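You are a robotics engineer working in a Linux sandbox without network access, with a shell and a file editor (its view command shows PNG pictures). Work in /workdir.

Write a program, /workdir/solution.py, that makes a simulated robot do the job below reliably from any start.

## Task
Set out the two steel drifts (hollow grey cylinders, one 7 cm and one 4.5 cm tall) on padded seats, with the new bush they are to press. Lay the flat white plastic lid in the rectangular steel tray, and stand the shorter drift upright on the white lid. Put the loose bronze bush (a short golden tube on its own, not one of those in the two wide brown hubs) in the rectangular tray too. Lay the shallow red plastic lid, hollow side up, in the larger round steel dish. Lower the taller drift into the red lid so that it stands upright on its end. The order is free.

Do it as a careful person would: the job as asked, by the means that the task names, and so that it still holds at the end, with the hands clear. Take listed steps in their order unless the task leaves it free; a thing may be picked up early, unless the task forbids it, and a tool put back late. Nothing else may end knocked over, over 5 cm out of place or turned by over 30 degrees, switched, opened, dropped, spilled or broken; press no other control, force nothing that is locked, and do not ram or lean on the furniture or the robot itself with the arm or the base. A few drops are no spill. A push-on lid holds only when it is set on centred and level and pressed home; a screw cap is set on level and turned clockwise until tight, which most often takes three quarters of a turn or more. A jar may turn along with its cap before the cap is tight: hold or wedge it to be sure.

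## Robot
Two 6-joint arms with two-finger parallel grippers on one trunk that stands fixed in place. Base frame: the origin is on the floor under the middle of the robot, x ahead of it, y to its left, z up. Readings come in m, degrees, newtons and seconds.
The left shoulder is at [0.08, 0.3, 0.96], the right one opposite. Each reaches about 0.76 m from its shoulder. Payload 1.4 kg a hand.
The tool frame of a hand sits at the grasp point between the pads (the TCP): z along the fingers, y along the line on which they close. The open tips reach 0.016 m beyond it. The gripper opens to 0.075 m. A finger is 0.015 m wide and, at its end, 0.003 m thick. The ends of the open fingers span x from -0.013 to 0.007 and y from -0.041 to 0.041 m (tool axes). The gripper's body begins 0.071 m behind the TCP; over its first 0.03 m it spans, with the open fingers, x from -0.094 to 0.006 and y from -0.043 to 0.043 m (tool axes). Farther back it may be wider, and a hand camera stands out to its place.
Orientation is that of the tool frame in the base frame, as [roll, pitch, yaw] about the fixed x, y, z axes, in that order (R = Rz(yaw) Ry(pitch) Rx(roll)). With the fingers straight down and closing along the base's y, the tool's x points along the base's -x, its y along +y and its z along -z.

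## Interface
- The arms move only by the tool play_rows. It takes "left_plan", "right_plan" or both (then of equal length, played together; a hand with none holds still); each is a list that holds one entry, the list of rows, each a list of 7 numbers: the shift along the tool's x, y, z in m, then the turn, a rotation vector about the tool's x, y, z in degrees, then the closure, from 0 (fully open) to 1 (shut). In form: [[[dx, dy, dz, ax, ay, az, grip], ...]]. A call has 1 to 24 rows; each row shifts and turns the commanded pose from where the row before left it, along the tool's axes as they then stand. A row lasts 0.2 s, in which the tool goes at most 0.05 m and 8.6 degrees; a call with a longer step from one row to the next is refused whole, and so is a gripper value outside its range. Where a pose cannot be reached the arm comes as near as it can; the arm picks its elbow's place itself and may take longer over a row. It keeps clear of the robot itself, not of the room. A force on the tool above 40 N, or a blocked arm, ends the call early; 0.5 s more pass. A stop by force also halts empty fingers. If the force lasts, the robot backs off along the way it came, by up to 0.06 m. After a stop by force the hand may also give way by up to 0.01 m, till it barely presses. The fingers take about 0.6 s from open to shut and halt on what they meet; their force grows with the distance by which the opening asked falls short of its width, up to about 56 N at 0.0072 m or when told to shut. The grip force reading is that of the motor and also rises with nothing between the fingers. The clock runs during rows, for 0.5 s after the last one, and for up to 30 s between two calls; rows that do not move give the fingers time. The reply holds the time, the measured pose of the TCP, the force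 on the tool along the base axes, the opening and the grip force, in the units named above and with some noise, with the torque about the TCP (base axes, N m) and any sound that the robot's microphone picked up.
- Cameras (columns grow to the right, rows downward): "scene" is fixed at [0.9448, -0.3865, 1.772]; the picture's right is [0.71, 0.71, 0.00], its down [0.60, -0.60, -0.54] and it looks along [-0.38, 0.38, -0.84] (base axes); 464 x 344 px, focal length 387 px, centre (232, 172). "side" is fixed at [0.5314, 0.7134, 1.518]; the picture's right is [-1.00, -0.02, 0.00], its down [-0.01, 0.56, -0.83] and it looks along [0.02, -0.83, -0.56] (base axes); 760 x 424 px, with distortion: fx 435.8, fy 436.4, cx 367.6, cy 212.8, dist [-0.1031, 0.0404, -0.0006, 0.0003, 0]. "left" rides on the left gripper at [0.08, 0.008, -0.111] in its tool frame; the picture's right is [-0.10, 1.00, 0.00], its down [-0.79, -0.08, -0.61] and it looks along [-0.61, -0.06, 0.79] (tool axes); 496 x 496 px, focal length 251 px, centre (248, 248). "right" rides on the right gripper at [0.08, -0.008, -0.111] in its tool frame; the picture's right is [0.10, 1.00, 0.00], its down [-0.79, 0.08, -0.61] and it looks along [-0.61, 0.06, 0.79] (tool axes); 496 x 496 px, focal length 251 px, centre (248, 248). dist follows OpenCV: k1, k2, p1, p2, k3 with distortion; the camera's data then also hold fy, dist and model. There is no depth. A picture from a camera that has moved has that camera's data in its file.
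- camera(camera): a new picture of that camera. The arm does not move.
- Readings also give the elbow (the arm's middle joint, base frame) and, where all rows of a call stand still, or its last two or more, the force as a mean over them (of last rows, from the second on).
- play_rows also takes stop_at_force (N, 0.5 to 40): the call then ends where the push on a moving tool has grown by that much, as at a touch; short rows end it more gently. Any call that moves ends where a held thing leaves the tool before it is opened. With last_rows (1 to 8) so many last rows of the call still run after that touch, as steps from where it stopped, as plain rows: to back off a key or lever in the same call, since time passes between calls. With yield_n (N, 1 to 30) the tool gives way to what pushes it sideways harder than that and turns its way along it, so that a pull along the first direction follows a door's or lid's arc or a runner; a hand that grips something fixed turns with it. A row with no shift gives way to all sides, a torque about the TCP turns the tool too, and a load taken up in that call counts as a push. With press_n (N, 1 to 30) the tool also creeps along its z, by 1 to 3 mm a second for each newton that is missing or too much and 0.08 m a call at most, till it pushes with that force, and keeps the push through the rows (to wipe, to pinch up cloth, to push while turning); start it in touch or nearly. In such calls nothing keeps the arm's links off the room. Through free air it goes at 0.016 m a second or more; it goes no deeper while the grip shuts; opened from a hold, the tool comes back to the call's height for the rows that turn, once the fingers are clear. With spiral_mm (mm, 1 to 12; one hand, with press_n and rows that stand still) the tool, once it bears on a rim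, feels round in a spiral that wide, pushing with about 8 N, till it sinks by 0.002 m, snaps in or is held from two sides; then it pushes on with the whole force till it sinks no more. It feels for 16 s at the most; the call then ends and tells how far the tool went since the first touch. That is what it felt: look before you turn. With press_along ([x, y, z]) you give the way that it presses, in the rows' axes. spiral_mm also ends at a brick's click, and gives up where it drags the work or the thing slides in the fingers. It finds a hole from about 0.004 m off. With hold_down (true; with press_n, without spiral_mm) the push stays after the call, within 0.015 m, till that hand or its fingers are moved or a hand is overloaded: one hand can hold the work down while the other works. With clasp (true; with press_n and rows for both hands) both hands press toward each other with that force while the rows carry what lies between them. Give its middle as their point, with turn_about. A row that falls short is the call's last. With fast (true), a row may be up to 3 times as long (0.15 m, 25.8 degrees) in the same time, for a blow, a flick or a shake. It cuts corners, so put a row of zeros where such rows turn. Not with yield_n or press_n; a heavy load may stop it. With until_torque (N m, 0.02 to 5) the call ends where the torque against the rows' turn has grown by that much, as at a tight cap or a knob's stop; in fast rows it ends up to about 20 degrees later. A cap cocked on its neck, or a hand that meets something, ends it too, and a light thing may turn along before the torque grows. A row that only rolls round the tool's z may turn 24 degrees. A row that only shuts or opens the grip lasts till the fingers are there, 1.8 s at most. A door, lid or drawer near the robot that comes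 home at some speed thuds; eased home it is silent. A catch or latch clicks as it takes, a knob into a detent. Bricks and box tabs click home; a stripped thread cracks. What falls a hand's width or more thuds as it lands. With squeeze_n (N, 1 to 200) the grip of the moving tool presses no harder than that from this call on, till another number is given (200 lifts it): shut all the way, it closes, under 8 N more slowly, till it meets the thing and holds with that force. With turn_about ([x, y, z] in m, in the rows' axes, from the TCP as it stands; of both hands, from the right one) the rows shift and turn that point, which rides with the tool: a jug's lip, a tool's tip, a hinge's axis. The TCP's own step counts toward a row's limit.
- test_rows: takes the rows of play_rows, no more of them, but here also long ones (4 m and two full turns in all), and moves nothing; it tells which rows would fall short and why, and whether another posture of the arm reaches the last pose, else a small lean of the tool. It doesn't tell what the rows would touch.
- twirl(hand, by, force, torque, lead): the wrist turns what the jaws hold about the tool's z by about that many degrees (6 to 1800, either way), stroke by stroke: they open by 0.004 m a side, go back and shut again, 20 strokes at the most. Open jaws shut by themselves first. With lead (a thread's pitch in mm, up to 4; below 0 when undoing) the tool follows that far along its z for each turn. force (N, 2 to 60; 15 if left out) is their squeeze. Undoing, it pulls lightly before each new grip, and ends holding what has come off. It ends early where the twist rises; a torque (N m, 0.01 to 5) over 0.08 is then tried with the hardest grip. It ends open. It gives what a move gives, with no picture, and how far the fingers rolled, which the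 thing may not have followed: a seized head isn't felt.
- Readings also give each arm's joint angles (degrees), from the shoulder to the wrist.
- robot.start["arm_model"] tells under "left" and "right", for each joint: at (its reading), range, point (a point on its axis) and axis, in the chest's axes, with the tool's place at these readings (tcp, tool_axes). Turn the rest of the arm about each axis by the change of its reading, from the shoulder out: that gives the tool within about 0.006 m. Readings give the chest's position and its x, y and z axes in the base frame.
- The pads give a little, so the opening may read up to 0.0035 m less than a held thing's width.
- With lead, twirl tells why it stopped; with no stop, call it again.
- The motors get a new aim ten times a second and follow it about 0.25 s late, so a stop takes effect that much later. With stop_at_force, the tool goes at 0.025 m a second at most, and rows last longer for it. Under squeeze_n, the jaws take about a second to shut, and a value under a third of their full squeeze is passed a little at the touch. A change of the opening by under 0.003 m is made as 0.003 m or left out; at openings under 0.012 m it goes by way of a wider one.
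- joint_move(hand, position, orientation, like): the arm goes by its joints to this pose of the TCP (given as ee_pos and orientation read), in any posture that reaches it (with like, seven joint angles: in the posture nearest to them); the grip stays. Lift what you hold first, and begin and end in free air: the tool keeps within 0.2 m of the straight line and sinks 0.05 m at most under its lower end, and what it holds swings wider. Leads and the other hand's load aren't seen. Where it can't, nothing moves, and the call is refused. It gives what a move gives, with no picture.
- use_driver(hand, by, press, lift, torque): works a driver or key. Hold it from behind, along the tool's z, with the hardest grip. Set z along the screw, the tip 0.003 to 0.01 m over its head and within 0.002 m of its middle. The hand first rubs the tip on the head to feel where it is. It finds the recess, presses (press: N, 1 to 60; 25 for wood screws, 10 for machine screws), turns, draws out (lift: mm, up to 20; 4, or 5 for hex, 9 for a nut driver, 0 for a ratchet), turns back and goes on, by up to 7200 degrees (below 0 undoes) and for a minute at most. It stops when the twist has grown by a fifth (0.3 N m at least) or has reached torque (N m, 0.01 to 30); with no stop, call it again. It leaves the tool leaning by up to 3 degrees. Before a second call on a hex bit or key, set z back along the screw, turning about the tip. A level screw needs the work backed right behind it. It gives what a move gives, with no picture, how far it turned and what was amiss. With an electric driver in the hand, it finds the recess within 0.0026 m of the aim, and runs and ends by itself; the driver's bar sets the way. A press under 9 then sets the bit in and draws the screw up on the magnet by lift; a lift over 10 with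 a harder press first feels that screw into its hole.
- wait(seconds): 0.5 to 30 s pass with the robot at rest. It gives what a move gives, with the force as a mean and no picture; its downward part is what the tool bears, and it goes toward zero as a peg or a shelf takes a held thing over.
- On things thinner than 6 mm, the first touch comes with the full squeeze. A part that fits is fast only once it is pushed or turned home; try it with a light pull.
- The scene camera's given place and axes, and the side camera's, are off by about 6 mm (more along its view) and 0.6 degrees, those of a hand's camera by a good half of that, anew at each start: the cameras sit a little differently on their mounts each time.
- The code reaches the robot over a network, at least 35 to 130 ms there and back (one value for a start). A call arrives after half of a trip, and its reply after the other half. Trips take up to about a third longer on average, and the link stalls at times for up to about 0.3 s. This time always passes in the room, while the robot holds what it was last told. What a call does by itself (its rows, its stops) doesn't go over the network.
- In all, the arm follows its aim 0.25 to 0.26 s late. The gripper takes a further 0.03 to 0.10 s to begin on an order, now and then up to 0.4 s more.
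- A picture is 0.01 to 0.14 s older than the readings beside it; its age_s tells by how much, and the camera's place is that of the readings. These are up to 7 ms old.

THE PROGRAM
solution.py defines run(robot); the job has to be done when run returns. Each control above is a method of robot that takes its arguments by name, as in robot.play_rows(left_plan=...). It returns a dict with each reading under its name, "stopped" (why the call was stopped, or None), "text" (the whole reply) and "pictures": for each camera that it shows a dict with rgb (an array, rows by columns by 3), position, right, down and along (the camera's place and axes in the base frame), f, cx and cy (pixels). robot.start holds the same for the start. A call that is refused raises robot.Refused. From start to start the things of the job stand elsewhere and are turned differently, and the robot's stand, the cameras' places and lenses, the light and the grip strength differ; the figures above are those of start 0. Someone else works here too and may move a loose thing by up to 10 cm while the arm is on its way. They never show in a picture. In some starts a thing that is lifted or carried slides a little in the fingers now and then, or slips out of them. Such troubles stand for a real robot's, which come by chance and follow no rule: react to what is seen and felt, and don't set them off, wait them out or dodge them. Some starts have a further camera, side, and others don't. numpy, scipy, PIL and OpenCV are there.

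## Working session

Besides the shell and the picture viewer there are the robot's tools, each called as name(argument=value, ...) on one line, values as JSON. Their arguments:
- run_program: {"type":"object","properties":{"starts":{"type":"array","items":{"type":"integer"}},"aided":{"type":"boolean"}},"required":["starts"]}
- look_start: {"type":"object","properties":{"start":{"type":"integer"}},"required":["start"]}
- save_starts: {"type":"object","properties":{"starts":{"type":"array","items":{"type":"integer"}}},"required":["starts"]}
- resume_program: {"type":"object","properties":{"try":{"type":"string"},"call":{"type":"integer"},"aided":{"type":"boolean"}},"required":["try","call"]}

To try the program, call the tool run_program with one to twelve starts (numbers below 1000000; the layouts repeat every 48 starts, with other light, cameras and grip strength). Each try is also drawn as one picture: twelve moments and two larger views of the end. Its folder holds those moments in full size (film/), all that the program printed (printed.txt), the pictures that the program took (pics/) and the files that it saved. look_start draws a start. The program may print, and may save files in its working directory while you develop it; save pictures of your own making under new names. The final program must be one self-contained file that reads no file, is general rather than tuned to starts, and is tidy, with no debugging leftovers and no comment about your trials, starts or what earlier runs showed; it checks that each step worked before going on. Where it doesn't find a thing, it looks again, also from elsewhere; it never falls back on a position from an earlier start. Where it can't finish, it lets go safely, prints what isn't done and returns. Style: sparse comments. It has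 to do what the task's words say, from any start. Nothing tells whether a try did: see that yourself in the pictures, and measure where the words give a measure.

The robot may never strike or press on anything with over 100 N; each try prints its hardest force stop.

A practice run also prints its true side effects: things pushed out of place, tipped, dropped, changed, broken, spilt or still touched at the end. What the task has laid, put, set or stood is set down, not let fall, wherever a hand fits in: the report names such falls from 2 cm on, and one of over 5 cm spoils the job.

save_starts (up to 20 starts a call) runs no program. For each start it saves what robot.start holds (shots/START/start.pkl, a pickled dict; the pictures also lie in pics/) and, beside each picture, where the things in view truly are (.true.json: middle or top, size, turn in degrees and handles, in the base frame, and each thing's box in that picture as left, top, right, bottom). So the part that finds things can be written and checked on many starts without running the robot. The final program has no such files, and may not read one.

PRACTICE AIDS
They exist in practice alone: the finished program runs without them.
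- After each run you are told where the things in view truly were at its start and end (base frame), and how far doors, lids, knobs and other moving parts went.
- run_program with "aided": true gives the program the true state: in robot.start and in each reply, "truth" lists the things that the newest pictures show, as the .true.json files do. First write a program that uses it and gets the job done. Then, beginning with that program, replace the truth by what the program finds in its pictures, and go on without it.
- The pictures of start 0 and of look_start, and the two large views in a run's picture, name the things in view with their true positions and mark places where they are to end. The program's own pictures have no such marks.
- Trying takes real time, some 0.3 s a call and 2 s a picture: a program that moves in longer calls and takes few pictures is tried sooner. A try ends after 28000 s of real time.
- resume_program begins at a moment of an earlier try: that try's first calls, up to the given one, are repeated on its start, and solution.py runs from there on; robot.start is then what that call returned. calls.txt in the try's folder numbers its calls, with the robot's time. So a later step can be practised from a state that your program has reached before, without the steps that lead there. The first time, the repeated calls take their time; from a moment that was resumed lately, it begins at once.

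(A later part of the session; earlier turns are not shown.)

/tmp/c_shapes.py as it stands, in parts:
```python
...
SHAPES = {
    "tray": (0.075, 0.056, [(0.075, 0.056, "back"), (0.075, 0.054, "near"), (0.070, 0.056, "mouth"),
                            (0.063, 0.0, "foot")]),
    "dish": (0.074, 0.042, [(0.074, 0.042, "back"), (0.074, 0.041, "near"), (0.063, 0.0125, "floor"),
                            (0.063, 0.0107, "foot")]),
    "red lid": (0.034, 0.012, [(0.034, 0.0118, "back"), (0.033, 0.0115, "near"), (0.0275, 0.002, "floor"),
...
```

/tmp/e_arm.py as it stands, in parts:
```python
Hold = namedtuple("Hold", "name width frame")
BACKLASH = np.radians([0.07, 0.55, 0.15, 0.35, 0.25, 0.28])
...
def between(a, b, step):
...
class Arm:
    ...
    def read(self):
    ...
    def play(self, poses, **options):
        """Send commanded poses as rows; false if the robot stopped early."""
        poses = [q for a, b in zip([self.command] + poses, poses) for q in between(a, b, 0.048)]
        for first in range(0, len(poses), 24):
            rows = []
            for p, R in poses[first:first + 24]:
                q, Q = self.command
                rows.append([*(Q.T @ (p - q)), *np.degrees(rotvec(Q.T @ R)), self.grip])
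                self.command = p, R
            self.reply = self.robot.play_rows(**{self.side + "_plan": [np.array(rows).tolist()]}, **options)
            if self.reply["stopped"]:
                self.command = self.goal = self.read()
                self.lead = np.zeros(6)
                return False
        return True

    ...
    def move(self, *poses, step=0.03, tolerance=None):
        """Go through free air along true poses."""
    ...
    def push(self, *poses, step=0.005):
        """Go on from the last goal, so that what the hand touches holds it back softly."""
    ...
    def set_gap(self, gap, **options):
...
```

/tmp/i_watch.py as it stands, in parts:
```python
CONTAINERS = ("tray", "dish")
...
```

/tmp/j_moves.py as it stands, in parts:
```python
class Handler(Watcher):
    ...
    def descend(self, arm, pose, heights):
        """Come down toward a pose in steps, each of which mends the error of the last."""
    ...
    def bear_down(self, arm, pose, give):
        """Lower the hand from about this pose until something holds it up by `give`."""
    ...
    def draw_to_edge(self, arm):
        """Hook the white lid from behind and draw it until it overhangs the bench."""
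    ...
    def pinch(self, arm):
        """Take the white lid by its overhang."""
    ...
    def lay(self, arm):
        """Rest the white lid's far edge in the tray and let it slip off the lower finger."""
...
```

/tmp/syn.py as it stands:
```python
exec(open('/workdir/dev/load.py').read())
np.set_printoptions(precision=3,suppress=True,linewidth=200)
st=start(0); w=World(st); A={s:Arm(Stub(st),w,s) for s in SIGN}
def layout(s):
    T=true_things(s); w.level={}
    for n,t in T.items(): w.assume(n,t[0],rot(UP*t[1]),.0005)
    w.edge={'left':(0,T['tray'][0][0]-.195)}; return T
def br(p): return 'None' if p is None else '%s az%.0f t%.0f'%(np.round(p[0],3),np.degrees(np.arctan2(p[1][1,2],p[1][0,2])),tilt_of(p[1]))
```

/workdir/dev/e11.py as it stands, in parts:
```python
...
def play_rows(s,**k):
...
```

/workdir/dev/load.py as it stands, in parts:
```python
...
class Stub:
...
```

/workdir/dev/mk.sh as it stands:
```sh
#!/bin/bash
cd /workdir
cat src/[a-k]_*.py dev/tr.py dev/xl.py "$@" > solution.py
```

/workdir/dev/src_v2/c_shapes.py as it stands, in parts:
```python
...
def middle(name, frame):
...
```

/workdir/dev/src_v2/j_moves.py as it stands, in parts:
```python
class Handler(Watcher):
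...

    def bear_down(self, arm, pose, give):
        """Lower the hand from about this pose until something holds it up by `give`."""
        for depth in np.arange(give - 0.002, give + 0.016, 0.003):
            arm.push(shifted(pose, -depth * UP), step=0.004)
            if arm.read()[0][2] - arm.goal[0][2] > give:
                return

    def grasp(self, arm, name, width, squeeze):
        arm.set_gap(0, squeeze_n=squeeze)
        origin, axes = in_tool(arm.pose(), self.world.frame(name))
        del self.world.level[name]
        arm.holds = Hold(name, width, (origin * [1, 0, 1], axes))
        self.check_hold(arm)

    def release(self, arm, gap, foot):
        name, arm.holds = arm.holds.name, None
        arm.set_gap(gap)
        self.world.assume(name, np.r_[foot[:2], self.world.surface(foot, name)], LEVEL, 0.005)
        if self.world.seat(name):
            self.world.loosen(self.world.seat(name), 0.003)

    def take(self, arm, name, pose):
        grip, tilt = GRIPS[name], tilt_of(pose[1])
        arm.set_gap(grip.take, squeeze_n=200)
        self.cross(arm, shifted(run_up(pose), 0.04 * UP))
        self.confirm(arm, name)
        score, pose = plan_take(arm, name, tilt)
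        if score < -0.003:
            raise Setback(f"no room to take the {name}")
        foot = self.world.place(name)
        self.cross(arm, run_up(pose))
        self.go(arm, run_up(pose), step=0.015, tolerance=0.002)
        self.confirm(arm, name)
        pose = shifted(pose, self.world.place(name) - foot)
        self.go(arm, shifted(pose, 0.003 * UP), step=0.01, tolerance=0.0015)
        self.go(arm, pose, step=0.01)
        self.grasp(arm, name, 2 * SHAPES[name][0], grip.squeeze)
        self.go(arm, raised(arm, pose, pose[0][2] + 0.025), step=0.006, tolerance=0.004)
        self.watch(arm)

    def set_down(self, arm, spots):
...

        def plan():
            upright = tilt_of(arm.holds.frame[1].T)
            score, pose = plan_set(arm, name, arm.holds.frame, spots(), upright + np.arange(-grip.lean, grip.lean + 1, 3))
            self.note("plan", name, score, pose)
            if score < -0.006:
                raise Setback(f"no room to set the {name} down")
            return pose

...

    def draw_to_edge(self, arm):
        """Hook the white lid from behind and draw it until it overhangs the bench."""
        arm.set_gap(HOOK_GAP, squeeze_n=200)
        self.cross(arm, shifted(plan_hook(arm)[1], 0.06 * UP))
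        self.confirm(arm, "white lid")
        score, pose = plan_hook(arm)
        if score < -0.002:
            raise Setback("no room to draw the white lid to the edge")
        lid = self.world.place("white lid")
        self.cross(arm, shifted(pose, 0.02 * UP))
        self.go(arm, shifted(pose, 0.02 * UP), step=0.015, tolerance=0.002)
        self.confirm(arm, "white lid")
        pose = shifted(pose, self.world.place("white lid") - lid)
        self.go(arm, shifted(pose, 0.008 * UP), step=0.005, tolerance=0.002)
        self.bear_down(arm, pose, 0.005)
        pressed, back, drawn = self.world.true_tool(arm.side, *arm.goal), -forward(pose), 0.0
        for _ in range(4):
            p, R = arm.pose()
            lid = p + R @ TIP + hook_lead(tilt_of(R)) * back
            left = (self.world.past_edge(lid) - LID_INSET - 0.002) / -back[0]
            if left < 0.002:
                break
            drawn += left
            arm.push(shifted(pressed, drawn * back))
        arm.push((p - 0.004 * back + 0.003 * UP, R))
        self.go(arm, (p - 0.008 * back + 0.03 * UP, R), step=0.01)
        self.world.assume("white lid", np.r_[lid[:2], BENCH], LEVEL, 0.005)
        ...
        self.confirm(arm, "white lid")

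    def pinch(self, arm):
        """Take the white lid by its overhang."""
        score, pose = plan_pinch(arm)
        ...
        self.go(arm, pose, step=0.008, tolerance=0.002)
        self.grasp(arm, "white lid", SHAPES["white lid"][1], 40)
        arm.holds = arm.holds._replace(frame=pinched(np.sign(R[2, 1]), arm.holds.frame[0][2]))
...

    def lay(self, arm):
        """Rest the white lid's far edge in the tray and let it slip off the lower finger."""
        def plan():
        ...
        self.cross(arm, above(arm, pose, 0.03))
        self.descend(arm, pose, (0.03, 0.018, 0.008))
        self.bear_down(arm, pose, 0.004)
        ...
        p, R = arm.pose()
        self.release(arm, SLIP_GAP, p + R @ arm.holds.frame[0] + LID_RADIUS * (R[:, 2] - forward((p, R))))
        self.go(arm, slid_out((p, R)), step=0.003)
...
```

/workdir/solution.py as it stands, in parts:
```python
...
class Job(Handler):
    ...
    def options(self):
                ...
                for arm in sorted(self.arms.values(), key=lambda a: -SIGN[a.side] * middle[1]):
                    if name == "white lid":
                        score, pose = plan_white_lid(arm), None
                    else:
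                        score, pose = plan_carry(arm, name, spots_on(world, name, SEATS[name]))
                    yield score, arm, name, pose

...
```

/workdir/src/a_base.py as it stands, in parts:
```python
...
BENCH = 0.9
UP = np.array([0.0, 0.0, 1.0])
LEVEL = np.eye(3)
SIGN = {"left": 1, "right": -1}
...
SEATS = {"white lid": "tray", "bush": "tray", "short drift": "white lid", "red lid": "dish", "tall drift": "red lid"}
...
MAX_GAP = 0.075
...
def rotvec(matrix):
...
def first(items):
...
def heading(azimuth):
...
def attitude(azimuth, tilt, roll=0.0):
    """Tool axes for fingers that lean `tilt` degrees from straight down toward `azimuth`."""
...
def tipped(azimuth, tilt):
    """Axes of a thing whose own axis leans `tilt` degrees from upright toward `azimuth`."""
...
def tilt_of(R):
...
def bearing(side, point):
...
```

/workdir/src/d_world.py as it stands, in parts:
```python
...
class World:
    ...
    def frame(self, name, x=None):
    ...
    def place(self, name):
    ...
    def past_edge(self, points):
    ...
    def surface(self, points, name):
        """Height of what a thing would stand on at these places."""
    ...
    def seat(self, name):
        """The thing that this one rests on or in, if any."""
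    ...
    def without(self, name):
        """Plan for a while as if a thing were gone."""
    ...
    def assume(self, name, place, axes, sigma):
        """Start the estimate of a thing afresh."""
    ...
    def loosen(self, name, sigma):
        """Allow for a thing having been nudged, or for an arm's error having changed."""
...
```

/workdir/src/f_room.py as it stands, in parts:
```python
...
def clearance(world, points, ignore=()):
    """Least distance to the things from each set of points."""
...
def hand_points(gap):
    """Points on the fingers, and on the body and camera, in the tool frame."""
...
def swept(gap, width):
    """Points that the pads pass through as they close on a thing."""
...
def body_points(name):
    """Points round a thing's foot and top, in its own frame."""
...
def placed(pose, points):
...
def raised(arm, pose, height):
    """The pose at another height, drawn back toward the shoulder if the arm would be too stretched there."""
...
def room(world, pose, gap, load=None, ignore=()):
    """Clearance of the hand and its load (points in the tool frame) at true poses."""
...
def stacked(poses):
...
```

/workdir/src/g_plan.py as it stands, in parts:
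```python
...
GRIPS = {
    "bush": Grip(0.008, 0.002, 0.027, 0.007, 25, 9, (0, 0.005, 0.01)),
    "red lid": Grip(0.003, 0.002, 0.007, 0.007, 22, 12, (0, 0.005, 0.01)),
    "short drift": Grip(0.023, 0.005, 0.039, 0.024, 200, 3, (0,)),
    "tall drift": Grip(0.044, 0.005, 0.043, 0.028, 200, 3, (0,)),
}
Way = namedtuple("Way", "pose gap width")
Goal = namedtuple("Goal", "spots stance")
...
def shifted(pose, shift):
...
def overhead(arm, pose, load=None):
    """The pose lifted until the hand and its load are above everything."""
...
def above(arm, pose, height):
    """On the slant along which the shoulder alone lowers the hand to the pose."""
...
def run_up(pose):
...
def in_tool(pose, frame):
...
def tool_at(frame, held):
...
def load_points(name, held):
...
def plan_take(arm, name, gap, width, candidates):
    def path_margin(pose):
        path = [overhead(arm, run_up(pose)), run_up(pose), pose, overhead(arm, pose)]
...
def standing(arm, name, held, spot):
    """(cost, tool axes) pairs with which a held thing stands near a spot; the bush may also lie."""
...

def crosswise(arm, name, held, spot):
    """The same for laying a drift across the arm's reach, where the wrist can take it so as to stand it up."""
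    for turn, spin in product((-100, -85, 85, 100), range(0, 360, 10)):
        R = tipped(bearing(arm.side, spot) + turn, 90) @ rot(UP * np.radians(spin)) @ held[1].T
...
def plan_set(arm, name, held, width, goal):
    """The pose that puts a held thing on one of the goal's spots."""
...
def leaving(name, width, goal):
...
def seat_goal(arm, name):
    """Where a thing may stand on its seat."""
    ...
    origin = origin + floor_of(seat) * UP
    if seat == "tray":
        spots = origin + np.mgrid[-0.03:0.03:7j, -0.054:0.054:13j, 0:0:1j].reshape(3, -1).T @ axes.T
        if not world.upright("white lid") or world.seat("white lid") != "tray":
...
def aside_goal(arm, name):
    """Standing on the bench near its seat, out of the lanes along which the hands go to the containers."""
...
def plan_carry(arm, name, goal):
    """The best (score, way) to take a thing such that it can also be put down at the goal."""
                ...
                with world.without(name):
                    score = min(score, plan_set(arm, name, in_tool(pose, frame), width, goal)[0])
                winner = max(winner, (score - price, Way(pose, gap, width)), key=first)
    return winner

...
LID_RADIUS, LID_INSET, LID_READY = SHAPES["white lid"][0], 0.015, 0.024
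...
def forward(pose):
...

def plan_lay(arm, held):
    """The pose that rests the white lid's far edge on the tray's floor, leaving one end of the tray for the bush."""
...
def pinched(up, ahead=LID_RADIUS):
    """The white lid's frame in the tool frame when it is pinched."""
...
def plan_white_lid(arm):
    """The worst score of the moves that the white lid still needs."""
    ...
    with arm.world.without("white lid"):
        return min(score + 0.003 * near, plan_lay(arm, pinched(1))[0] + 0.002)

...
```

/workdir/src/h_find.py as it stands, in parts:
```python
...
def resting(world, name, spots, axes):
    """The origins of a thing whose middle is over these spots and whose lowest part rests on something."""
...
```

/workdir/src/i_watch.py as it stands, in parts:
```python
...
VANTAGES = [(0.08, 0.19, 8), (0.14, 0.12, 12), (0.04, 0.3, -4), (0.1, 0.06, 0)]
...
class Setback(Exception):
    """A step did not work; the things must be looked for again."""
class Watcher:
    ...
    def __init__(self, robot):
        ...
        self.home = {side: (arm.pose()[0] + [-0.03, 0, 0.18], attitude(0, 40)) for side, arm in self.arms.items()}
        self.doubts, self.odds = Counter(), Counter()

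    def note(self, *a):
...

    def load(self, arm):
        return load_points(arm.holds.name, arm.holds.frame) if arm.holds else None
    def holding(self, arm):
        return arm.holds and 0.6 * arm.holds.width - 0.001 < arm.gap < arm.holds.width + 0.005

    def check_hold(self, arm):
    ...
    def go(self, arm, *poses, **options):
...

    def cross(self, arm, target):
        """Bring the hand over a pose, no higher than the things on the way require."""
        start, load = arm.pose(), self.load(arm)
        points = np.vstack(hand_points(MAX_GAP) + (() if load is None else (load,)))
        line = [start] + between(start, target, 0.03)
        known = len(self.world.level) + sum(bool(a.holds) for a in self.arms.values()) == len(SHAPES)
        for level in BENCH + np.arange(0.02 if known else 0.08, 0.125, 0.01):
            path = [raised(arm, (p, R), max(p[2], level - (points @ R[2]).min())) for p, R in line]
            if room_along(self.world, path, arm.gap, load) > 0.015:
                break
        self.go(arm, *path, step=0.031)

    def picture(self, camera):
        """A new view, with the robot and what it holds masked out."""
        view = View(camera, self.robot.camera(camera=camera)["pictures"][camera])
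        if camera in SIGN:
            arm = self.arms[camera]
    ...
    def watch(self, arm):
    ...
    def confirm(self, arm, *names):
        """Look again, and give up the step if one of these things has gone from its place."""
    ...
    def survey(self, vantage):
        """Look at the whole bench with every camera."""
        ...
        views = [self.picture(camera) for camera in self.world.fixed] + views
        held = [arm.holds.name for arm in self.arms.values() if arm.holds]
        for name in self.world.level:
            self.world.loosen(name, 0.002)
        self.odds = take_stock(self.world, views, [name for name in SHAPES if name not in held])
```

```bash
cd /workdir; python3 - <<'E'
def sub(f,a,b,c=1):
    t=open(f).read(); assert a in t,(f,a); open(f,'w').write(t.replace(a,b,c))
f='src/g_plan.py'
sub(f,'product((-100, -85, 85, 100), range(0, 360, 10))','product((-108, -95, 95, 108), range(0, 360, 10))')
sub(f,'''    if seat == "tray":
        spots =''','''    if name == "white lid":
        spots = [(0.1 * (0.012 - x) + 0.004 * (y < 0), origin + axes @ [x, y, 0]) for x in (0.012, 0.005) for y in (0.027, -0.027)]
        return Goal([(cost - min(0, clearance(world, spot + body_points(name), [name, seat])), spot) for cost, spot in spots], standing)
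    if seat == "tray":
        spots =''')
t=open(f).read()
i=t.index('def plan_lay'); j=t.index('    def path_margin',i)
t=t[:i]+'''def plan_lay(arm, held, goal):
    """The pose that rests the white lid's far edge such that the lid will lie on one of the goal's spots."""
    world, load = arm.world, load_points("white lid", held)
    candidates = []
    for (cost, spot), swing, tilt in product(goal.spots, range(-32, 25, 8), range(43, 66, 3)):
        azimuth = bearing(arm.side, spot) + swing
        R = attitude(azimuth, tilt, 90 * np.sign(held[1][1, 2]))
        toe = spot + LID_RADIUS * heading(azimuth)
        candidates.append((cost + (65 - tilt) * 2e-4, (toe - R @ held[0] - LID_RADIUS * R[:, 2], R)))

'''+t[j:]
t=t.replace('plan_lay(arm, pinched(1))[0]','plan_lay(arm, pinched(1), seat_goal(arm, "white lid"))[0]')
open(f,'w').write(t)

f='src/e_arm.py'
sub(f,'Hold = namedtuple("Hold", "name width frame")','Hold = namedtuple("Hold", "name width frame goals")')
sub(f,'''        for first in range(0, len(poses), 24):
            rows = []
            for p, R in poses[first:first + 24]:
                q, Q = self.command
                rows.append([*(Q.T @ (p - q)), *np.degrees(rotvec(Q.T @ R)), self.grip])
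                self.command = p, R
            self.reply = self.robot.play_rows(**{self.side + "_plan": [np.array(rows).tolist()]}, **options)
''','''        for k in range(0, len(poses), 24):
            part = poses[k:k + 24]
            rows = [[*(Q.T @ (p - q)), *np.degrees(rotvec(Q.T @ R)), self.grip] for (q, Q), (p, R) in zip([self.command] + part, part)]
            self.reply = self.robot.play_rows(**{self.side + "_plan": [np.array(rows).tolist()]}, **options)
            self.command = part[-1]
''')

f='src/i_watch.py'
t=open(f).read()
i=t.index('    def cross'); j=t.index('    def picture')
t=t[:i]+'''    def cross(self, arm, target):
        """Bring the hand over a pose, nowhere higher than the things on the way require."""
        start, load = arm.pose(), self.load(arm)
        step = 0.015 if arm.holds else 0.025
        p, R = stacked([start] + between(start, target, step))
        lowest = (R[:, 2] @ np.vstack(hand_points(MAX_GAP) + ((load,) if arm.holds else ())).T).min(1)
        height, free = np.maximum(p[:, 2], BENCH + 0.12 - lowest), True
        for level in BENCH + np.arange(0.11, 0.075 if self.missing() else 0.015, -0.005):
            trial = np.maximum(p[:, 2], level - lowest)
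            free = free & (room(self.world, raised(arm, (p, R), trial), arm.gap, load) > 0.016)
            height[free] = trial[free]
        apart = np.linalg.norm(p[:, None, :2] - p[:, :2], axis=-1)
        height = (height - np.maximum(apart - step, 0)).max(1)
        self.go(arm, *zip(*raised(arm, (p, R), height)), step=0.031)

'''+t[j:]
t=t.replace('''0.6 * arm.holds.width - 0.001 < arm.gap < arm.holds.width + 0.005''','''0.8 * arm.holds.width - 0.001 < arm.gap < arm.holds.width + 0.001''')
t=t.replace('''    def load(self, arm):''','''    def at_large(self):
        return [name for name in SHAPES if all(not arm.holds or arm.holds.name != name for arm in self.arms.values())]

    def missing(self):
        return [name for name in self.at_large() if name not in self.world.level]

    def load(self, arm):''')
t=t.replace('''        held = [arm.holds.name for arm in self.arms.values() if arm.holds]
''','').replace('[name for name in SHAPES if name not in held]','self.at_large()')
open(f,'w').write(t)

f='src/j_moves.py'
t=open(f).read()
i=t.index('    def bear_down'); j=t.index('    def draw_to_edge')
t=t[:i]+'''    def bear_down(self, arm, pose, give):
        """Lower the hand from about this pose until something holds it up by `give`."""
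        for depth in np.arange(give - 0.002, give + 0.016, 0.003):
            if not arm.push(shifted(pose, -depth * UP), step=0.004) or arm.read()[0][2] - arm.goal[0][2] > give:
                return

    def grasp(self, arm, name, width, squeeze, goals):
        arm.set_gap(0, squeeze_n=squeeze)
        origin, axes = in_tool(arm.pose(), self.world.frame(name))
        del self.world.level[name]
        arm.holds = Hold(name, width, (origin - middle(name, (origin, axes)) * [0, 1, 0], axes), goals)
        self.check_hold(arm)

    def release(self, arm, gap, spot, axes):
        name, arm.holds = arm.holds.name, None
        arm.set_gap(gap)
        self.dropped.discard(name)
        self.world.assume(name, resting(self.world, name, spot, axes), axes, 0.005)
        if self.world.seat(name):
            self.world.loosen(self.world.seat(name), 0.003)

    def take(self, arm, name, way, goals):
        held = in_tool(way.pose, self.world.frame(name))

        def look():
            self.confirm(arm, name)
            return tool_at(self.world.frame(name), held)

        arm.set_gap(way.gap, squeeze_n=200)
        self.cross(arm, shifted(run_up(way.pose), 0.04 * UP))
        pose = look()
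        self.cross(arm, run_up(pose))
        self.go(arm, run_up(pose), step=0.015, tolerance=0.002)
        pose = look()
        if room(self.world, pose, way.gap, swept(way.gap, way.width), [name]) < -0.008:
            raise Setback(f"no room to take the {name}")
        self.go(arm, shifted(pose, 0.003 * UP), step=0.01, tolerance=0.0015)
        self.go(arm, pose, step=0.01)
        self.grasp(arm, name, way.width, GRIPS[name].squeeze, goals)
        self.go(arm, raised(arm, pose, pose[0][2] + 0.02), step=0.006, tolerance=0.004)
        self.watch(arm)

    def bring(self, arm):
        """Carry what the hand holds over the first of its goals that has room; return that goal and the final pose."""
        name, width, held, goals = arm.holds

        def plan():
            for make in goals:
                goal = make(arm, name)
                score, pose = plan_lay(arm, held, goal) if name == "white lid" else plan_set(arm, name, held, width, goal)
                self.note("plan", name, make.__name__, score, pose)
                if score > -0.006:
                    return goal, pose
            raise Setback(f"no room to put the {name} down")

        self.cross(arm, above(arm, plan()[1], 0.03))
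        self.confirm(arm, *CONTAINERS)
        goal, pose = plan()
        self.cross(arm, above(arm, pose, 0.03))
        return goal, pose

    def set_down(self, arm):
        name, width, held, _ = arm.holds
        goal, pose = self.bring(arm)
        self.descend(arm, pose, (0.03, 0.022))
        self.watch(arm)
        self.descend(arm, pose, (0.014, 0.008, 0.003))
        points = placed(pose, self.load(arm))
        if points[:, 2].min() - self.world.surface(points.mean(0), name) < 0.003:
            self.bear_down(arm, pose, 0.012 if "drift" in name else 0.005)
        else:
            self.go(arm, pose, step=0.005)
        self.check_hold(arm)
        x, y, z = pose[1] @ held[1][:, 2]
        axes = LEVEL if abs(z) > 0.7 else tipped(np.degrees(np.arctan2(y, x)), 90)
        self.release(arm, leaving(name, width, goal), placed(arm.pose(), self.load(arm)).mean(0), axes)
        self.go(arm, pose, run_up(pose), overhead(arm, run_up(pose)), step=0.01)
        self.watch(arm)

'''+t[j:]
t=t.replace('''SHAPES["white lid"][1], 40)''','''SHAPES["white lid"][1], 40, goals)''').replace('def pinch(self, arm):','def pinch(self, arm, goals):')
i=t.index('        def plan():\n            score, pose = plan_lay'); j=t.index('        self.descend(arm, pose, (0.03, 0.018, 0.008))')
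t=t[:i]+'        _, pose = self.bring(arm)\n'+t[j:]
t=t.replace('forward((p, R))))','forward((p, R))), LEVEL)').replace("far edge in the tray and let it","far edge and let it")
open(f,'w').write(t)
sub('src/i_watch.py','self.doubts, self.odds = Counter(), Counter()','self.doubts, self.odds, self.dropped = Counter(), Counter(), set()')
E
cat > src/k_job.py <<'E'
Option = namedtuple("Option", "score arm name way goals")
NO_OPTION = Option(-1.0, None, None, None, ())
EASY, FEASIBLE = 0.003, -0.004


def best_of(options):
    best = NO_OPTION
    for option in options:
        best = max(best, option, key=first)
        if best.score > EASY:
            break
    return best


class Job(Handler):
    """Picks the next move from what the cameras show, until everything is on its seat."""

    def __init__(self, robot):
        super().__init__(robot)
        self.detours = Counter()

    def pending(self):
        return [name for name in SEATS if not self.seated(name)]

    def seated(self, name):
        if name not in self.world.level or name in self.dropped or not (name == "bush" or self.world.upright(name)):
            return False
        return name in CONTAINERS or self.world.seat(name) == SEATS[name] and self.seated(SEATS[name])

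    def movable(self):
        burdened = [self.world.seat(name) for name in self.world.level]
        return [name for name in self.pending() if name in self.world.level and name not in burdened]

    def goals(self, name):
        """Where a thing may be put, the most useful place first."""
        return (seat_goal,) * self.seated(SEATS[name]) + (aside_goal,) + (turning_goal,) * ("drift" in name)

    def carries(self, name, goal):
        """Each hand's best way to bring a thing to a goal."""
        goals = self.goals(name)
        y = np.mean([self.world.place(n)[1] for n in [name] + [SEATS[name]] * (goal is seat_goal)])
        for arm in sorted(self.arms.values(), key=lambda a: -SIGN[a.side] * y):
            score, way = (plan_white_lid(arm), None) if name == "white lid" else plan_carry(arm, name, goal(arm, name))
            yield Option(score, arm, name, way, goals[goals.index(goal):])

    def options(self):
        """Moves that bring a thing to its seat, or a fallen one nearer to standing."""
        for name in self.movable():
            upright, goals = self.world.upright(name), self.goals(name)
            if seat_goal in goals and (name != "white lid" or upright and not self.world.seat(name)):
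                yield from self.carries(name, seat_goal)
            if not upright and name != "white lid" and self.detours[name] < 4:
                for goal, price in ((aside_goal, 0.004), (turning_goal, 0.007)):
                    if goal in goals:
                        yield from (option._replace(score=min(option.score, max(FEASIBLE / 2, option.score - price)))
                                    for option in self.carries(name, goal))

    def clearings(self, score):
        """Moves that set a standing thing aside, where that makes way for a better option."""
        for name in self.movable():
            if name != "white lid" and self.world.upright(name) and self.detours[name] < 2:
                option = best_of(self.carries(name, aside_goal))
                if option.score > score:
                    spot = aside_goal(option.arm, name).spots[0][1]
                    with self.world.without(name):
                        self.world.assume(name, spot, LEVEL, 0.001)
                        after = best_of(self.options()).score
                    yield option._replace(score=min(option.score, after - 0.003))

    def next_move(self):
        for name in [name for name in SEATS if name in self.dropped]:
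            self.dropped.discard(name)
            if not self.seated(name) or name in GRIPS and best_of(self.carries(name, seat_goal)).score > 0:
                self.dropped.add(name)
        best = best_of(self.options())
        return best if best.score > 0 else best_of([best, *self.clearings(best.score)])

    def deliver(self, arm):
        name, _, _, goals = arm.holds
        arm.holds = arm.holds._replace(goals=[goal for goal in goals if goal in self.goals(name)])
        if name == "white lid":
            self.lay(arm)
        else:
            self.set_down(arm)

    def step(self):
        """Bring one thing nearer to its seat; false if there is no way to."""
        for arm in self.arms.values():
            if arm.holds:
                self.deliver(arm)
                return True
        score, arm, name, way, goals = self.next_move()
        self.note("OPTION", name, arm and arm.side, goals and goals[0].__name__, score, way and way.pose, way and way.gap, way and way.width)
        if score < FEASIBLE:
            return False
        if name != "white lid":
            self.take(arm, name, way, goals)
        else:
            if self.world.past_edge(self.world.place(name)) > LID_READY:
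                self.draw_to_edge(arm)
            if self.world.past_edge(self.world.place(name)) > LID_READY:
                raise Setback("the white lid does not overhang enough")
            self.pinch(arm, goals)
        self.detours[name] += goals[0] is not seat_goal
        self.deliver(arm)
        return True

    def recover(self):
        """Let go of what is not properly held and draw the hands away from the bench."""
        world = self.world
        for arm in self.arms.values():
            if arm.holds:
                arm.set_gap(0)
            if arm.holds and not self.holding(arm):
                name, place, arm.holds = arm.holds.name, arm.pose()[0], None
                arm.set_gap(min(MAX_GAP, arm.gap + 0.02), squeeze_n=200)
                self.dropped.add(name)
                world.lost_at[name] = place
                for other in world.level:
                    if np.linalg.norm((world.place(other) - place)[:2]) < 0.15:
                        world.loosen(other, 0.008)
            pose = arm.pose()
            if pose[0][2] < BENCH + 0.1:
                clear = above(arm, pose, 0.03) if arm.holds else run_up(pose)
                arm.move(clear, overhead(arm, clear, self.load(arm)), step=0.01)

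    def attempt(self, action):
        try:
            return action()
        except (Setback, self.robot.Refused) as setback:
            print(f"Setback: {setback}.")
            self.note("SETBACK", setback)
            self.recover()
            return True

    def advance(self, looks):
        """Look, then make one move; false if none was made."""
        self.survey(VANTAGES[looks % len(VANTAGES)])
        unsure = not self.world.edge or self.missing() and not looks
        return bool(self.pending()) and not unsure and self.step()

    def retire(self):
        for arm in self.arms.values():
            if arm.holds:
                arm.holds = arm.holds._replace(goals=[aside_goal, turning_goal])
                self.deliver(arm)
            self.cross(arm, self.home[arm.side])

    def work(self):
        self.attempt(self.rise)
        looks = 0
        for _ in range(40):
            looks = 0 if self.attempt(lambda: self.advance(looks)) else looks + 1
            if looks and not self.pending():
                return
            if looks > len(VANTAGES):
                break
        self.attempt(self.retire)


def run(robot):
    job = Job(robot)
    job.work()
    for name in job.pending():
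        print(f"Not done: the {name} is not on its seat, the {SEATS[name]}.")
E
cat > /tmp/t9.py <<'E'
exec(open('/tmp/syn.py').read())
j=Job(Stub(st)); w=j.world; A=j.arms
for s in eval(sys.argv[1]):
    T=layout(s); out=[]; t0=time.time(); j.detours.clear()
    for _ in range(9):
        if not j.pending(): break
        o=j.next_move()
        if o.score<FEASIBLE: out.append('STUCK %.1f'%(o.score*1e3)); break
        n=o.name; g=o.goals[0](o.arm,n)
        if n=='white lid': spot,ax=min(g.spots,key=first)[1],LEVEL; e=''
        else:
            held=in_tool(o.way.pose,w.frame(n))
            with w.without(n): s2,p=plan_set(o.arm,n,held,o.way.width,o.goals[0](o.arm,n))
            spot=placed(p,load_points(n,held)).mean(0); ax=LEVEL; e='/%d'%round(tilt_of(o.way.pose[1]))+('g' if o.way.gap-o.way.width<GRIPS[n].take-.001 else '')
        w.assume(n,resting(w,n,spot,ax),ax,.0005); j.detours[n]+=o.goals[0] is not seat_goal
        out.append('%s%s%s %.1f%s'%(n[:2],o.arm.side[0].upper(),'' if o.goals[0] is seat_goal else '*',o.score*1e3,e))
    print('%2d'%s,T['tray'][0][:2],' | '.join(out),'%.0fs'%(time.time()-t0),flush=True)
E
export OMP_NUM_THREADS=1; (timeout 550 python3 /tmp/t9.py "range(0,24)" > /tmp/a.txt 2>&1 &); timeout 550 python3 /tmp/t9.py "range(24,48)" > /tmp/b.txt 2>&1; sleep 5; cat /tmp/a.txt /tmp/b.txt
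```

```text
 0 [ 0.73 -0.18] whR 11.4 | buR 6.2/49 | shR 11.4/61 | reL 0.8/52 | taL 11.1/67 8s
 1 [ 0.73 -0.18] whR 11.4 | buR 6.2/49 | shR 11.4/61 | reL 7.0/55 | taL 11.1/67 9s
 2 [ 0.68 -0.13] whR 11.4 | buR 10.8/49 | shR 10.6/52 | reL 10.7/43 | taL 11.7/55 8s
 3 [ 0.68 -0.13] whR 11.2 | buR 10.8/49 | shR 11.7/55 | reL 10.1/46 | taL 11.7/55 5s
 4 [ 0.68 -0.13] whR 11.2 | buR 10.8/49 | shR 11.7/55 | reL 10.7/43 | taL 11.7/55 7s
 5 [ 0.68 -0.18] whR 11.4 | buR 11.2/49 | shR 11.7/55 | reL 9.1/49 | taL 11.5/58 5s
 6 [ 0.73 -0.13] whR 11.4 | buR 3.9/55 | shR 8.6/61 | reL 5.7/49 | taL 11.2/64 7s
 7 [ 0.58 -0.13] whR 11.3 | buR 10.7/49 | shR 8.8/46 | reL 11.7/43 | taL 12.0/49 6s
 8 [ 0.68 -0.03] whR 11.4 | buR 6.0/55 | shL 5.5/61 | reL 11.7/43 | taL 12.0/49 8s
 9 [ 0.73 -0.08] whR 8.4 | reL 9.5/49 | taL 11.5/58 | shR 1.6/64 | buR -0.4/49 84s
10 [ 0.68 -0.13] whR 11.4 | buR 10.8/49 | shR 11.7/55 | reL 10.7/43 | taL 11.7/55 8s
11 [ 0.68 -0.08] whR 10.4 | buR 8.9/55 | shR 11.5/58 | reL 11.2/46 | taL 11.8/52 6s
12 [ 0.73 -0.13] whR 11.4 | buR 3.9/55 | shR 8.6/61 | reL 7.4/52 | taL 11.2/64 8s
13 [ 0.73 -0.13] whR 11.4 | buR 3.9/55 | shR 8.6/61 | reL 7.4/55 | taL 11.2/64 10s
14 [ 0.68 -0.13] whR 11.4 | buR 10.8/49 | shR 11.7/55 | reL 8.9/43 | taL 11.8/52 9s
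15 [ 0.68 -0.03] whR 11.4 | buR 6.0/55 | shL 5.5/61 | reL 11.7/43 | taL 12.0/49 9s
16 [ 0.73 -0.18] whR 11.4 | buR 6.2/49 | shR 11.4/61 | reL 1.2/52 | taL 10.9/70 11s
17 [ 0.73 -0.13] whR 11.0 | buR 3.9/55 | shR 8.6/61 | reL 8.7/49 | taL 11.5/58 10s
18 [ 0.68 -0.13] whR 11.4 | buR 10.8/49 | shR 11.7/55 | reL 10.1/46 | taL 11.7/55 9s
19 [ 0.73 -0.18] whR 11.4 | buR 6.2/49 | shR 11.4/61 | reL 1.8/49 | taL 11.1/67 9s
20 [ 0.68 -0.18] whR 11.4 | buR 11.2/49 | shR 11.8/52 | reL 10.7/43 | taL 11.8/52 2s
21 [ 0.73 -0.18] whR 10.6 | buR 6.2/49 | shR 11.4/61 | reL 7.4/55 | taL 11.2/64 9s
22 [ 0.68 -0.13] whR 11.4 | buR 10.8/49 | shR 11.7/55 | reL 9.9/43 | taL 11.8/52 6s
23 [ 0.68 -0.13] whR 11.4 | buR 10.8/49 | shR 11.7/55 | reL 10.7/43 | taL 11.7/55 9s
24 [ 0.73 -0.08] whR 8.4 | reL 5.3/49 | taL 11.4/61 | shR 1.6/64 | buR -0.4/49 89s
25 [ 0.73 -0.13] whR 11.4 | buR 3.9/55 | shR 8.6/61 | reL 4.8/49 | taL 11.2/64 7s
26 [ 0.68 -0.13] whR 11.3 | buR 9.0/49 | shR 11.7/55 | reL 9.8/43 | taL 11.5/58 3s
27 [ 0.73 -0.13] whR 11.4 | buR 3.9/55 | shR 8.6/61 | reL 7.4/52 | taL 11.2/64 9s
28 [ 0.73 -0.18] whR 11.4 | buR 6.1/49 | shR 11.4/61 | reL 6.2/49 | taL 11.1/67 8s
29 [ 0.68 -0.13] whR 11.4 | buR 10.8/49 | shR 9.5/61 | reL 10.1/46 | taL 11.7/55 6s
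30 [ 0.73 -0.08] whR 8.4 | reL 5.2/49 | taL 11.1/58 | shR 1.6/64 | buR -0.4/49 84s
31 [ 0.73 -0.13] whR 11.4 | buR 3.9/55 | shR 8.6/61 | reL 7.4/55 | taL 11.2/64 10s
32 [ 0.68 -0.13] whR 11.4 | buR 10.8/49 | shR 11.7/55 | reL 11.2/46 | taL 12.0/49 8s
33 [ 0.68 -0.03] whR 11.4 | buR 6.0/55 | shL 5.5/61 | reL 11.6/46 | taL 12.0/49 10s
34 [ 0.68 -0.13] whR 11.4 | buR 10.8/49 | shR 11.4/52 | reL 11.7/43 | taL 12.0/49 6s
35 [ 0.68 -0.13] whR 11.4 | buR 10.8/49 | shR 11.7/55 | reL 10.7/43 | taL 11.7/55 8s
36 [ 0.58 -0.13] whR 10.4 | buR 10.7/49 | shR 12.0/49 | reL 11.7/43 | taL 12.0/49 6s
37 [ 0.68 -0.18] whR 11.2 | buR 11.2/49 | shR 11.8/52 | reL 9.5/49 | taL 11.2/58 6s
38 [ 0.68 -0.13] whR 11.4 | buR 10.8/49 | shR 9.8/52 | reL 10.7/43 | taL 11.7/55 6s
39 [ 0.68 -0.18] whR 11.4 | buR 11.2/49 | shR 11.8/52 | reL 7.7/49 | taL 11.5/58 5s
40 [ 0.68 -0.08] whR 11.4 | buR 8.9/55 | shR 11.5/58 | reL 11.6/46 | taL 12.0/49 6s
41 [ 0.73 -0.13] whR 11.4 | buR 3.9/55 | shR 8.6/61 | reL 6.7/52 | taL 11.4/61 8s
42 [ 0.68 -0.13] whR 11.4 | buR 10.8/49 | shR 11.7/55 | reL 10.7/43 | taL 11.7/55 5s
43 [ 0.68 -0.13] whR 11.2 | buR 10.8/49 | shR 11.0/52 | reL 10.7/43 | taL 11.7/55 9s
44 [ 0.68 -0.13] whR 11.4 | buR 10.8/49 | shR 11.7/55 | reL 10.7/43 | taL 11.8/52 6s
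45 [ 0.73 -0.08] whR 8.4 | reL 8.9/49 | taL 11.4/61 | shR 1.6/64 | buR -0.4/49 90s
46 [ 0.68 -0.03] whR 11.4 | buR 6.0/55 | shL 5.5/61 | reL 11.7/43 | taL 12.0/49 9s
47 [ 0.68 -0.13] whR 11.4 | buR 10.8/49 | shR 11.7/55 | reL 10.7/43 | taL 11.7/55 6s
```

```bash
cd /workdir; python3 - <<'E'
def sub(f,a,b,c=1):
    t=open(f).read(); assert a in t,(f,a); open(f,'w').write(t.replace(a,b,c))
sub('src/g_plan.py','''                    score = min(score, plan_set(arm, name, in_tool(pose, frame), width, goal)[0])
                winner = max(winner, (score - price, Way(pose, gap, width)), key=first)
''','''                    there = plan_set(arm, name, in_tool(pose, frame), width, goal)[0]
                winner = max(winner, (min(score, there) - price, Way(pose, gap, width)), key=first)
                if there < score:
                    break
''')
sub('src/k_job.py','return best if best.score > 0 else','return best if best.score > -0.0015 else')
E
cat > /tmp/t10.py <<'E'
exec(open('/tmp/syn.py').read())
j=Job(Stub(st)); w=j.world; A=j.arms
def sim(maxn=6):
    out=[]
    for _ in range(maxn):
        if not j.pending(): return out,True
        o=j.next_move()
        if o.score<FEASIBLE: out.append('STUCK %.1f'%(o.score*1e3)); return out,False
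        n=o.name; g=o.goals[0](o.arm,n)
        if n=='white lid': spot,ax=min(g.spots,key=first)[1],LEVEL; e=''
        else:
            held=in_tool(o.way.pose,w.frame(n))
            with w.without(n): s2,p=plan_set(o.arm,n,held,o.way.width,o.goals[0](o.arm,n))
            spot=placed(p,load_points(n,held)).mean(0); x,y,z=p[1]@held[1][:,2]; ax=LEVEL if abs(z)>.7 else tipped(np.degrees(np.arctan2(y,x)),90)
            e='/psi%d t%d'%(round(tilt_of(held[1].T)),round(tilt_of(o.way.pose[1])))+(' ends' if o.way.width>2*SHAPES[n][0] else '')+(' g' if o.way.gap-o.way.width<.015 else '')
        w.assume(n,resting(w,n,spot,ax),ax,.0005); j.detours[n]+=o.goals[0] is not seat_goal
        out.append('%s%s %s %.1f%s'%(n[:2],o.arm.side[0].upper(),o.goals[0].__name__[:4],o.score*1e3,e))
    return out,False
if __name__=='__main__':
  for s in eval(sys.argv[1]):
    rng=np.random.default_rng(s); T=layout(s); t0=time.time(); j.detours.clear(); n=('short drift','tall drift')[s%2]; home=w.place(n)
    tr,di=w.place('tray'),w.place('dish')
    for k,p in (('white lid',tr+[.012,.027,0]),('bush',tr+[-.01,-.045,0]),('short drift',tr+[.01,.027,0]),('red lid',di),('tall drift',di)):
        if k!=n: w.assume(k,resting(w,k,p.copy(),LEVEL),LEVEL,.001)
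    del w.level[n]
    while True:
        ax=tipped(rng.uniform(0,360),90); end=w.place(SEATS[n]); sp=home+(end-home)*rng.uniform(0,1)+rng.normal(size=3)*.025
        o=resting(w,n,sp,ax); pts=o+np.vstack([body_points(n),body_points(n)*[1,1,0]+[0,0,SHAPES[n][1]/2]])@ax.T
        if clearance(w,pts+.0015*UP)>0 and w.past_edge(sp)>.015 and (sys.argv[2]=='in')==(w.surface(sp,n)>BENCH): break
    w.assume(n,o,ax,.001); F=(np.degrees(np.arctan2(-ax[1,2],-ax[0,2])))
    out,ok=sim()
    print('%2d'%s,'OK ' if ok else 'BAD',n[:2],tr[:2],np.round(sp[:2],2),'F%d'%F,' | '.join(out),'%.0fs'%(time.time()-t0),flush=True)
E
export OMP_NUM_THREADS=1; (timeout 560 python3 /tmp/t10.py "range(0,24)" out > /tmp/a.txt 2>&1 &); timeout 560 python3 /tmp/t10.py "range(24,48)" in > /tmp/b.txt 2>&1; sleep 5; cat /tmp/a.txt /tmp/b.txt
```

```text
 0 OK  sh [ 0.73 -0.18] [ 0.65 -0.06] F49 shR turn -2.4/psi55 t40 g | shR seat 12.0/psi61 t29 10s
 1 OK  ta [ 0.73 -0.18] [ 0.59 -0.  ] F-16 taR turn 4.2/psi40 t50 | taR seat 12.0/psi73 t20 10s
 2 OK  sh [ 0.68 -0.13] [ 0.57 -0.08] F-85 shR turn 5.0/psi90 t50 ends | shR seat 10.7/psi61 t29 12s
 3 OK  ta [ 0.68 -0.13] [0.56 0.08] F-149 taL turn 3.9/psi125 t35 | taL seat 12.0/psi67 t23 17s
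 4 OK  sh [ 0.68 -0.13] [ 0.59 -0.04] F-2 shR turn 4.2/psi55 t35 | shR seat 12.0/psi61 t29 8s
 5 OK  ta [ 0.68 -0.18] [0.59 0.11] F-41 taL turn 4.2/psi55 t35 | taL seat 12.0/psi61 t29 7s
 6 OK  sh [ 0.73 -0.13] [ 0.58 -0.08] F13 shR turn 4.2/psi55 t35 | shR seat 9.7/psi61 t29 9s
 7 OK  ta [ 0.58 -0.13] [0.44 0.03] F134 taR seat 6.6/psi73 t20 7s
 8 OK  sh [ 0.68 -0.03] [0.52 0.03] F148 shL turn 4.0/psi110 t20 | shL seat 6.3/psi61 t29 17s
 9 OK  ta [ 0.73 -0.08] [0.56 0.23] F133 taL turn 4.0/psi110 t20 | taL seat 10.4/psi61 t31 11s
10 OK  sh [ 0.68 -0.13] [ 0.57 -0.06] F164 shR turn 3.9/psi125 t35 | shR seat 10.7/psi61 t29 19s
11 OK  ta [ 0.68 -0.08] [0.52 0.22] F154 taL turn 4.0/psi110 t20 | taL seat 12.0/psi67 t23 12s
12 OK  sh [ 0.73 -0.13] [ 0.63 -0.08] F-178 shR turn 3.4/psi125 t36 | shR seat 9.9/psi61 t31 15s
13 OK  ta [ 0.73 -0.13] [0.64 0.18] F-32 taL turn 4.2/psi55 t35 | taL seat 12.0/psi67 t23 7s
14 OK  sh [ 0.68 -0.13] [ 0.56 -0.12] F119 shR turn 5.0/psi90 t40 ends | shR seat 10.7/psi61 t29 14s
15 OK  ta [ 0.68 -0.03] [0.56 0.16] F102 taL asid 1.4/psi90 t20 g | taL seat 12.0/psi49 t49 13s
16 OK  sh [ 0.73 -0.18] [ 0.62 -0.08] F164 shR turn 3.4/psi125 t36 | shR seat 10.4/psi61 t31 15s
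17 OK  ta [ 0.73 -0.13] [0.59 0.09] F124 taL turn -2.0/psi125 t35 g | taL seat 7.8/psi73 t20 14s
18 OK  sh [ 0.68 -0.13] [ 0.55 -0.02] F-134 shR turn 3.9/psi125 t35 | shR seat 10.7/psi61 t29 18s
24 BAD sh [ 0.73 -0.08] [ 0.74 -0.07] F25 STUCK -6.9 9s
25 BAD ta [ 0.73 -0.13] [0.7 0.1] F-112 STUCK -1000.0 9s
26 BAD sh [ 0.68 -0.13] [ 0.67 -0.09] F-63 STUCK -1000.0 10s
27 BAD ta [ 0.73 -0.13] [0.74 0.09] F91 STUCK -1000.0 9s
28 BAD sh [ 0.73 -0.18] [ 0.72 -0.16] F126 STUCK -1000.0 8s
29 OK  ta [ 0.68 -0.13] [0.66 0.09] F-14 taL turn -2.0/psi40 t50 | taL seat 12.0/psi61 t29 9s
30 BAD sh [ 0.73 -0.08] [ 0.74 -0.05] F-136 STUCK -1000.0 8s
31 BAD ta [ 0.73 -0.13] [0.71 0.1 ] F71 STUCK -1000.0 9s
32 OK  sh [ 0.68 -0.13] [ 0.68 -0.11] F38 shR turn -2.0/psi40 t51 | shR seat 12.0/psi61 t29 9s
33 BAD ta [ 0.68 -0.03] [0.63 0.18] F-34 STUCK -1000.0 9s
34 OK  sh [ 0.68 -0.13] [ 0.68 -0.09] F103 shR turn -2.0/psi90 t50 ends | shR seat 10.7/psi61 t29 10s
35 OK  ta [ 0.68 -0.13] [0.67 0.11] F-62 taL turn -2.2/psi30 t60 | taL seat 12.0/psi61 t29 10s
36 OK  sh [ 0.58 -0.13] [ 0.6  -0.11] F137 shR turn -2.0/psi125 t36 | shR seat 10.1/psi61 t31 15s
37 BAD ta [ 0.68 -0.18] [0.69 0.05] F146 STUCK -115.7 13s
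38 BAD sh [ 0.68 -0.13] [ 0.71 -0.12] F-165 STUCK -116.2 12s
39 BAD ta [ 0.68 -0.18] [0.63 0.06] F112 STUCK -1000.0 12s
40 BAD sh [ 0.68 -0.08] [ 0.67 -0.02] F106 STUCK -1000.0 9s
41 BAD ta [ 0.73 -0.13] [0.71 0.05] F83 STUCK -1000.0 9s
42 OK  sh [ 0.68 -0.13] [ 0.67 -0.12] F88 shR turn -2.0/psi90 t50 ends | shR seat 10.7/psi61 t29 11s
43 OK  ta [ 0.68 -0.13] [0.67 0.08] F13 taL turn -2.0/psi40 t50 | taL seat 12.0/psi61 t29 9s
44 BAD sh [ 0.68 -0.13] [ 0.65 -0.07] F-114 STUCK -1000.0 10s
45 OK  ta [ 0.73 -0.08] [0.75 0.13] F-11 taL turn -2.0/psi30 t60 | taL seat 12.0/psi61 t29 7s
46 BAD sh [ 0.68 -0.03] [0.68 0.02] F-17 STUCK -1000.0 10s
47 BAD ta [ 0.68 -0.13] [0.68 0.09] F159 STUCK -116.4 11s
```

```bash
cd /workdir
cp /tmp/syn.py /tmp/t8.py /tmp/t9.py /tmp/t10.py dev/tmp/; dev/mk.sh dev/e10.py; python3 -c "import ast;ast.parse(open('solution.py').read())"
```

```text
(no output)
```

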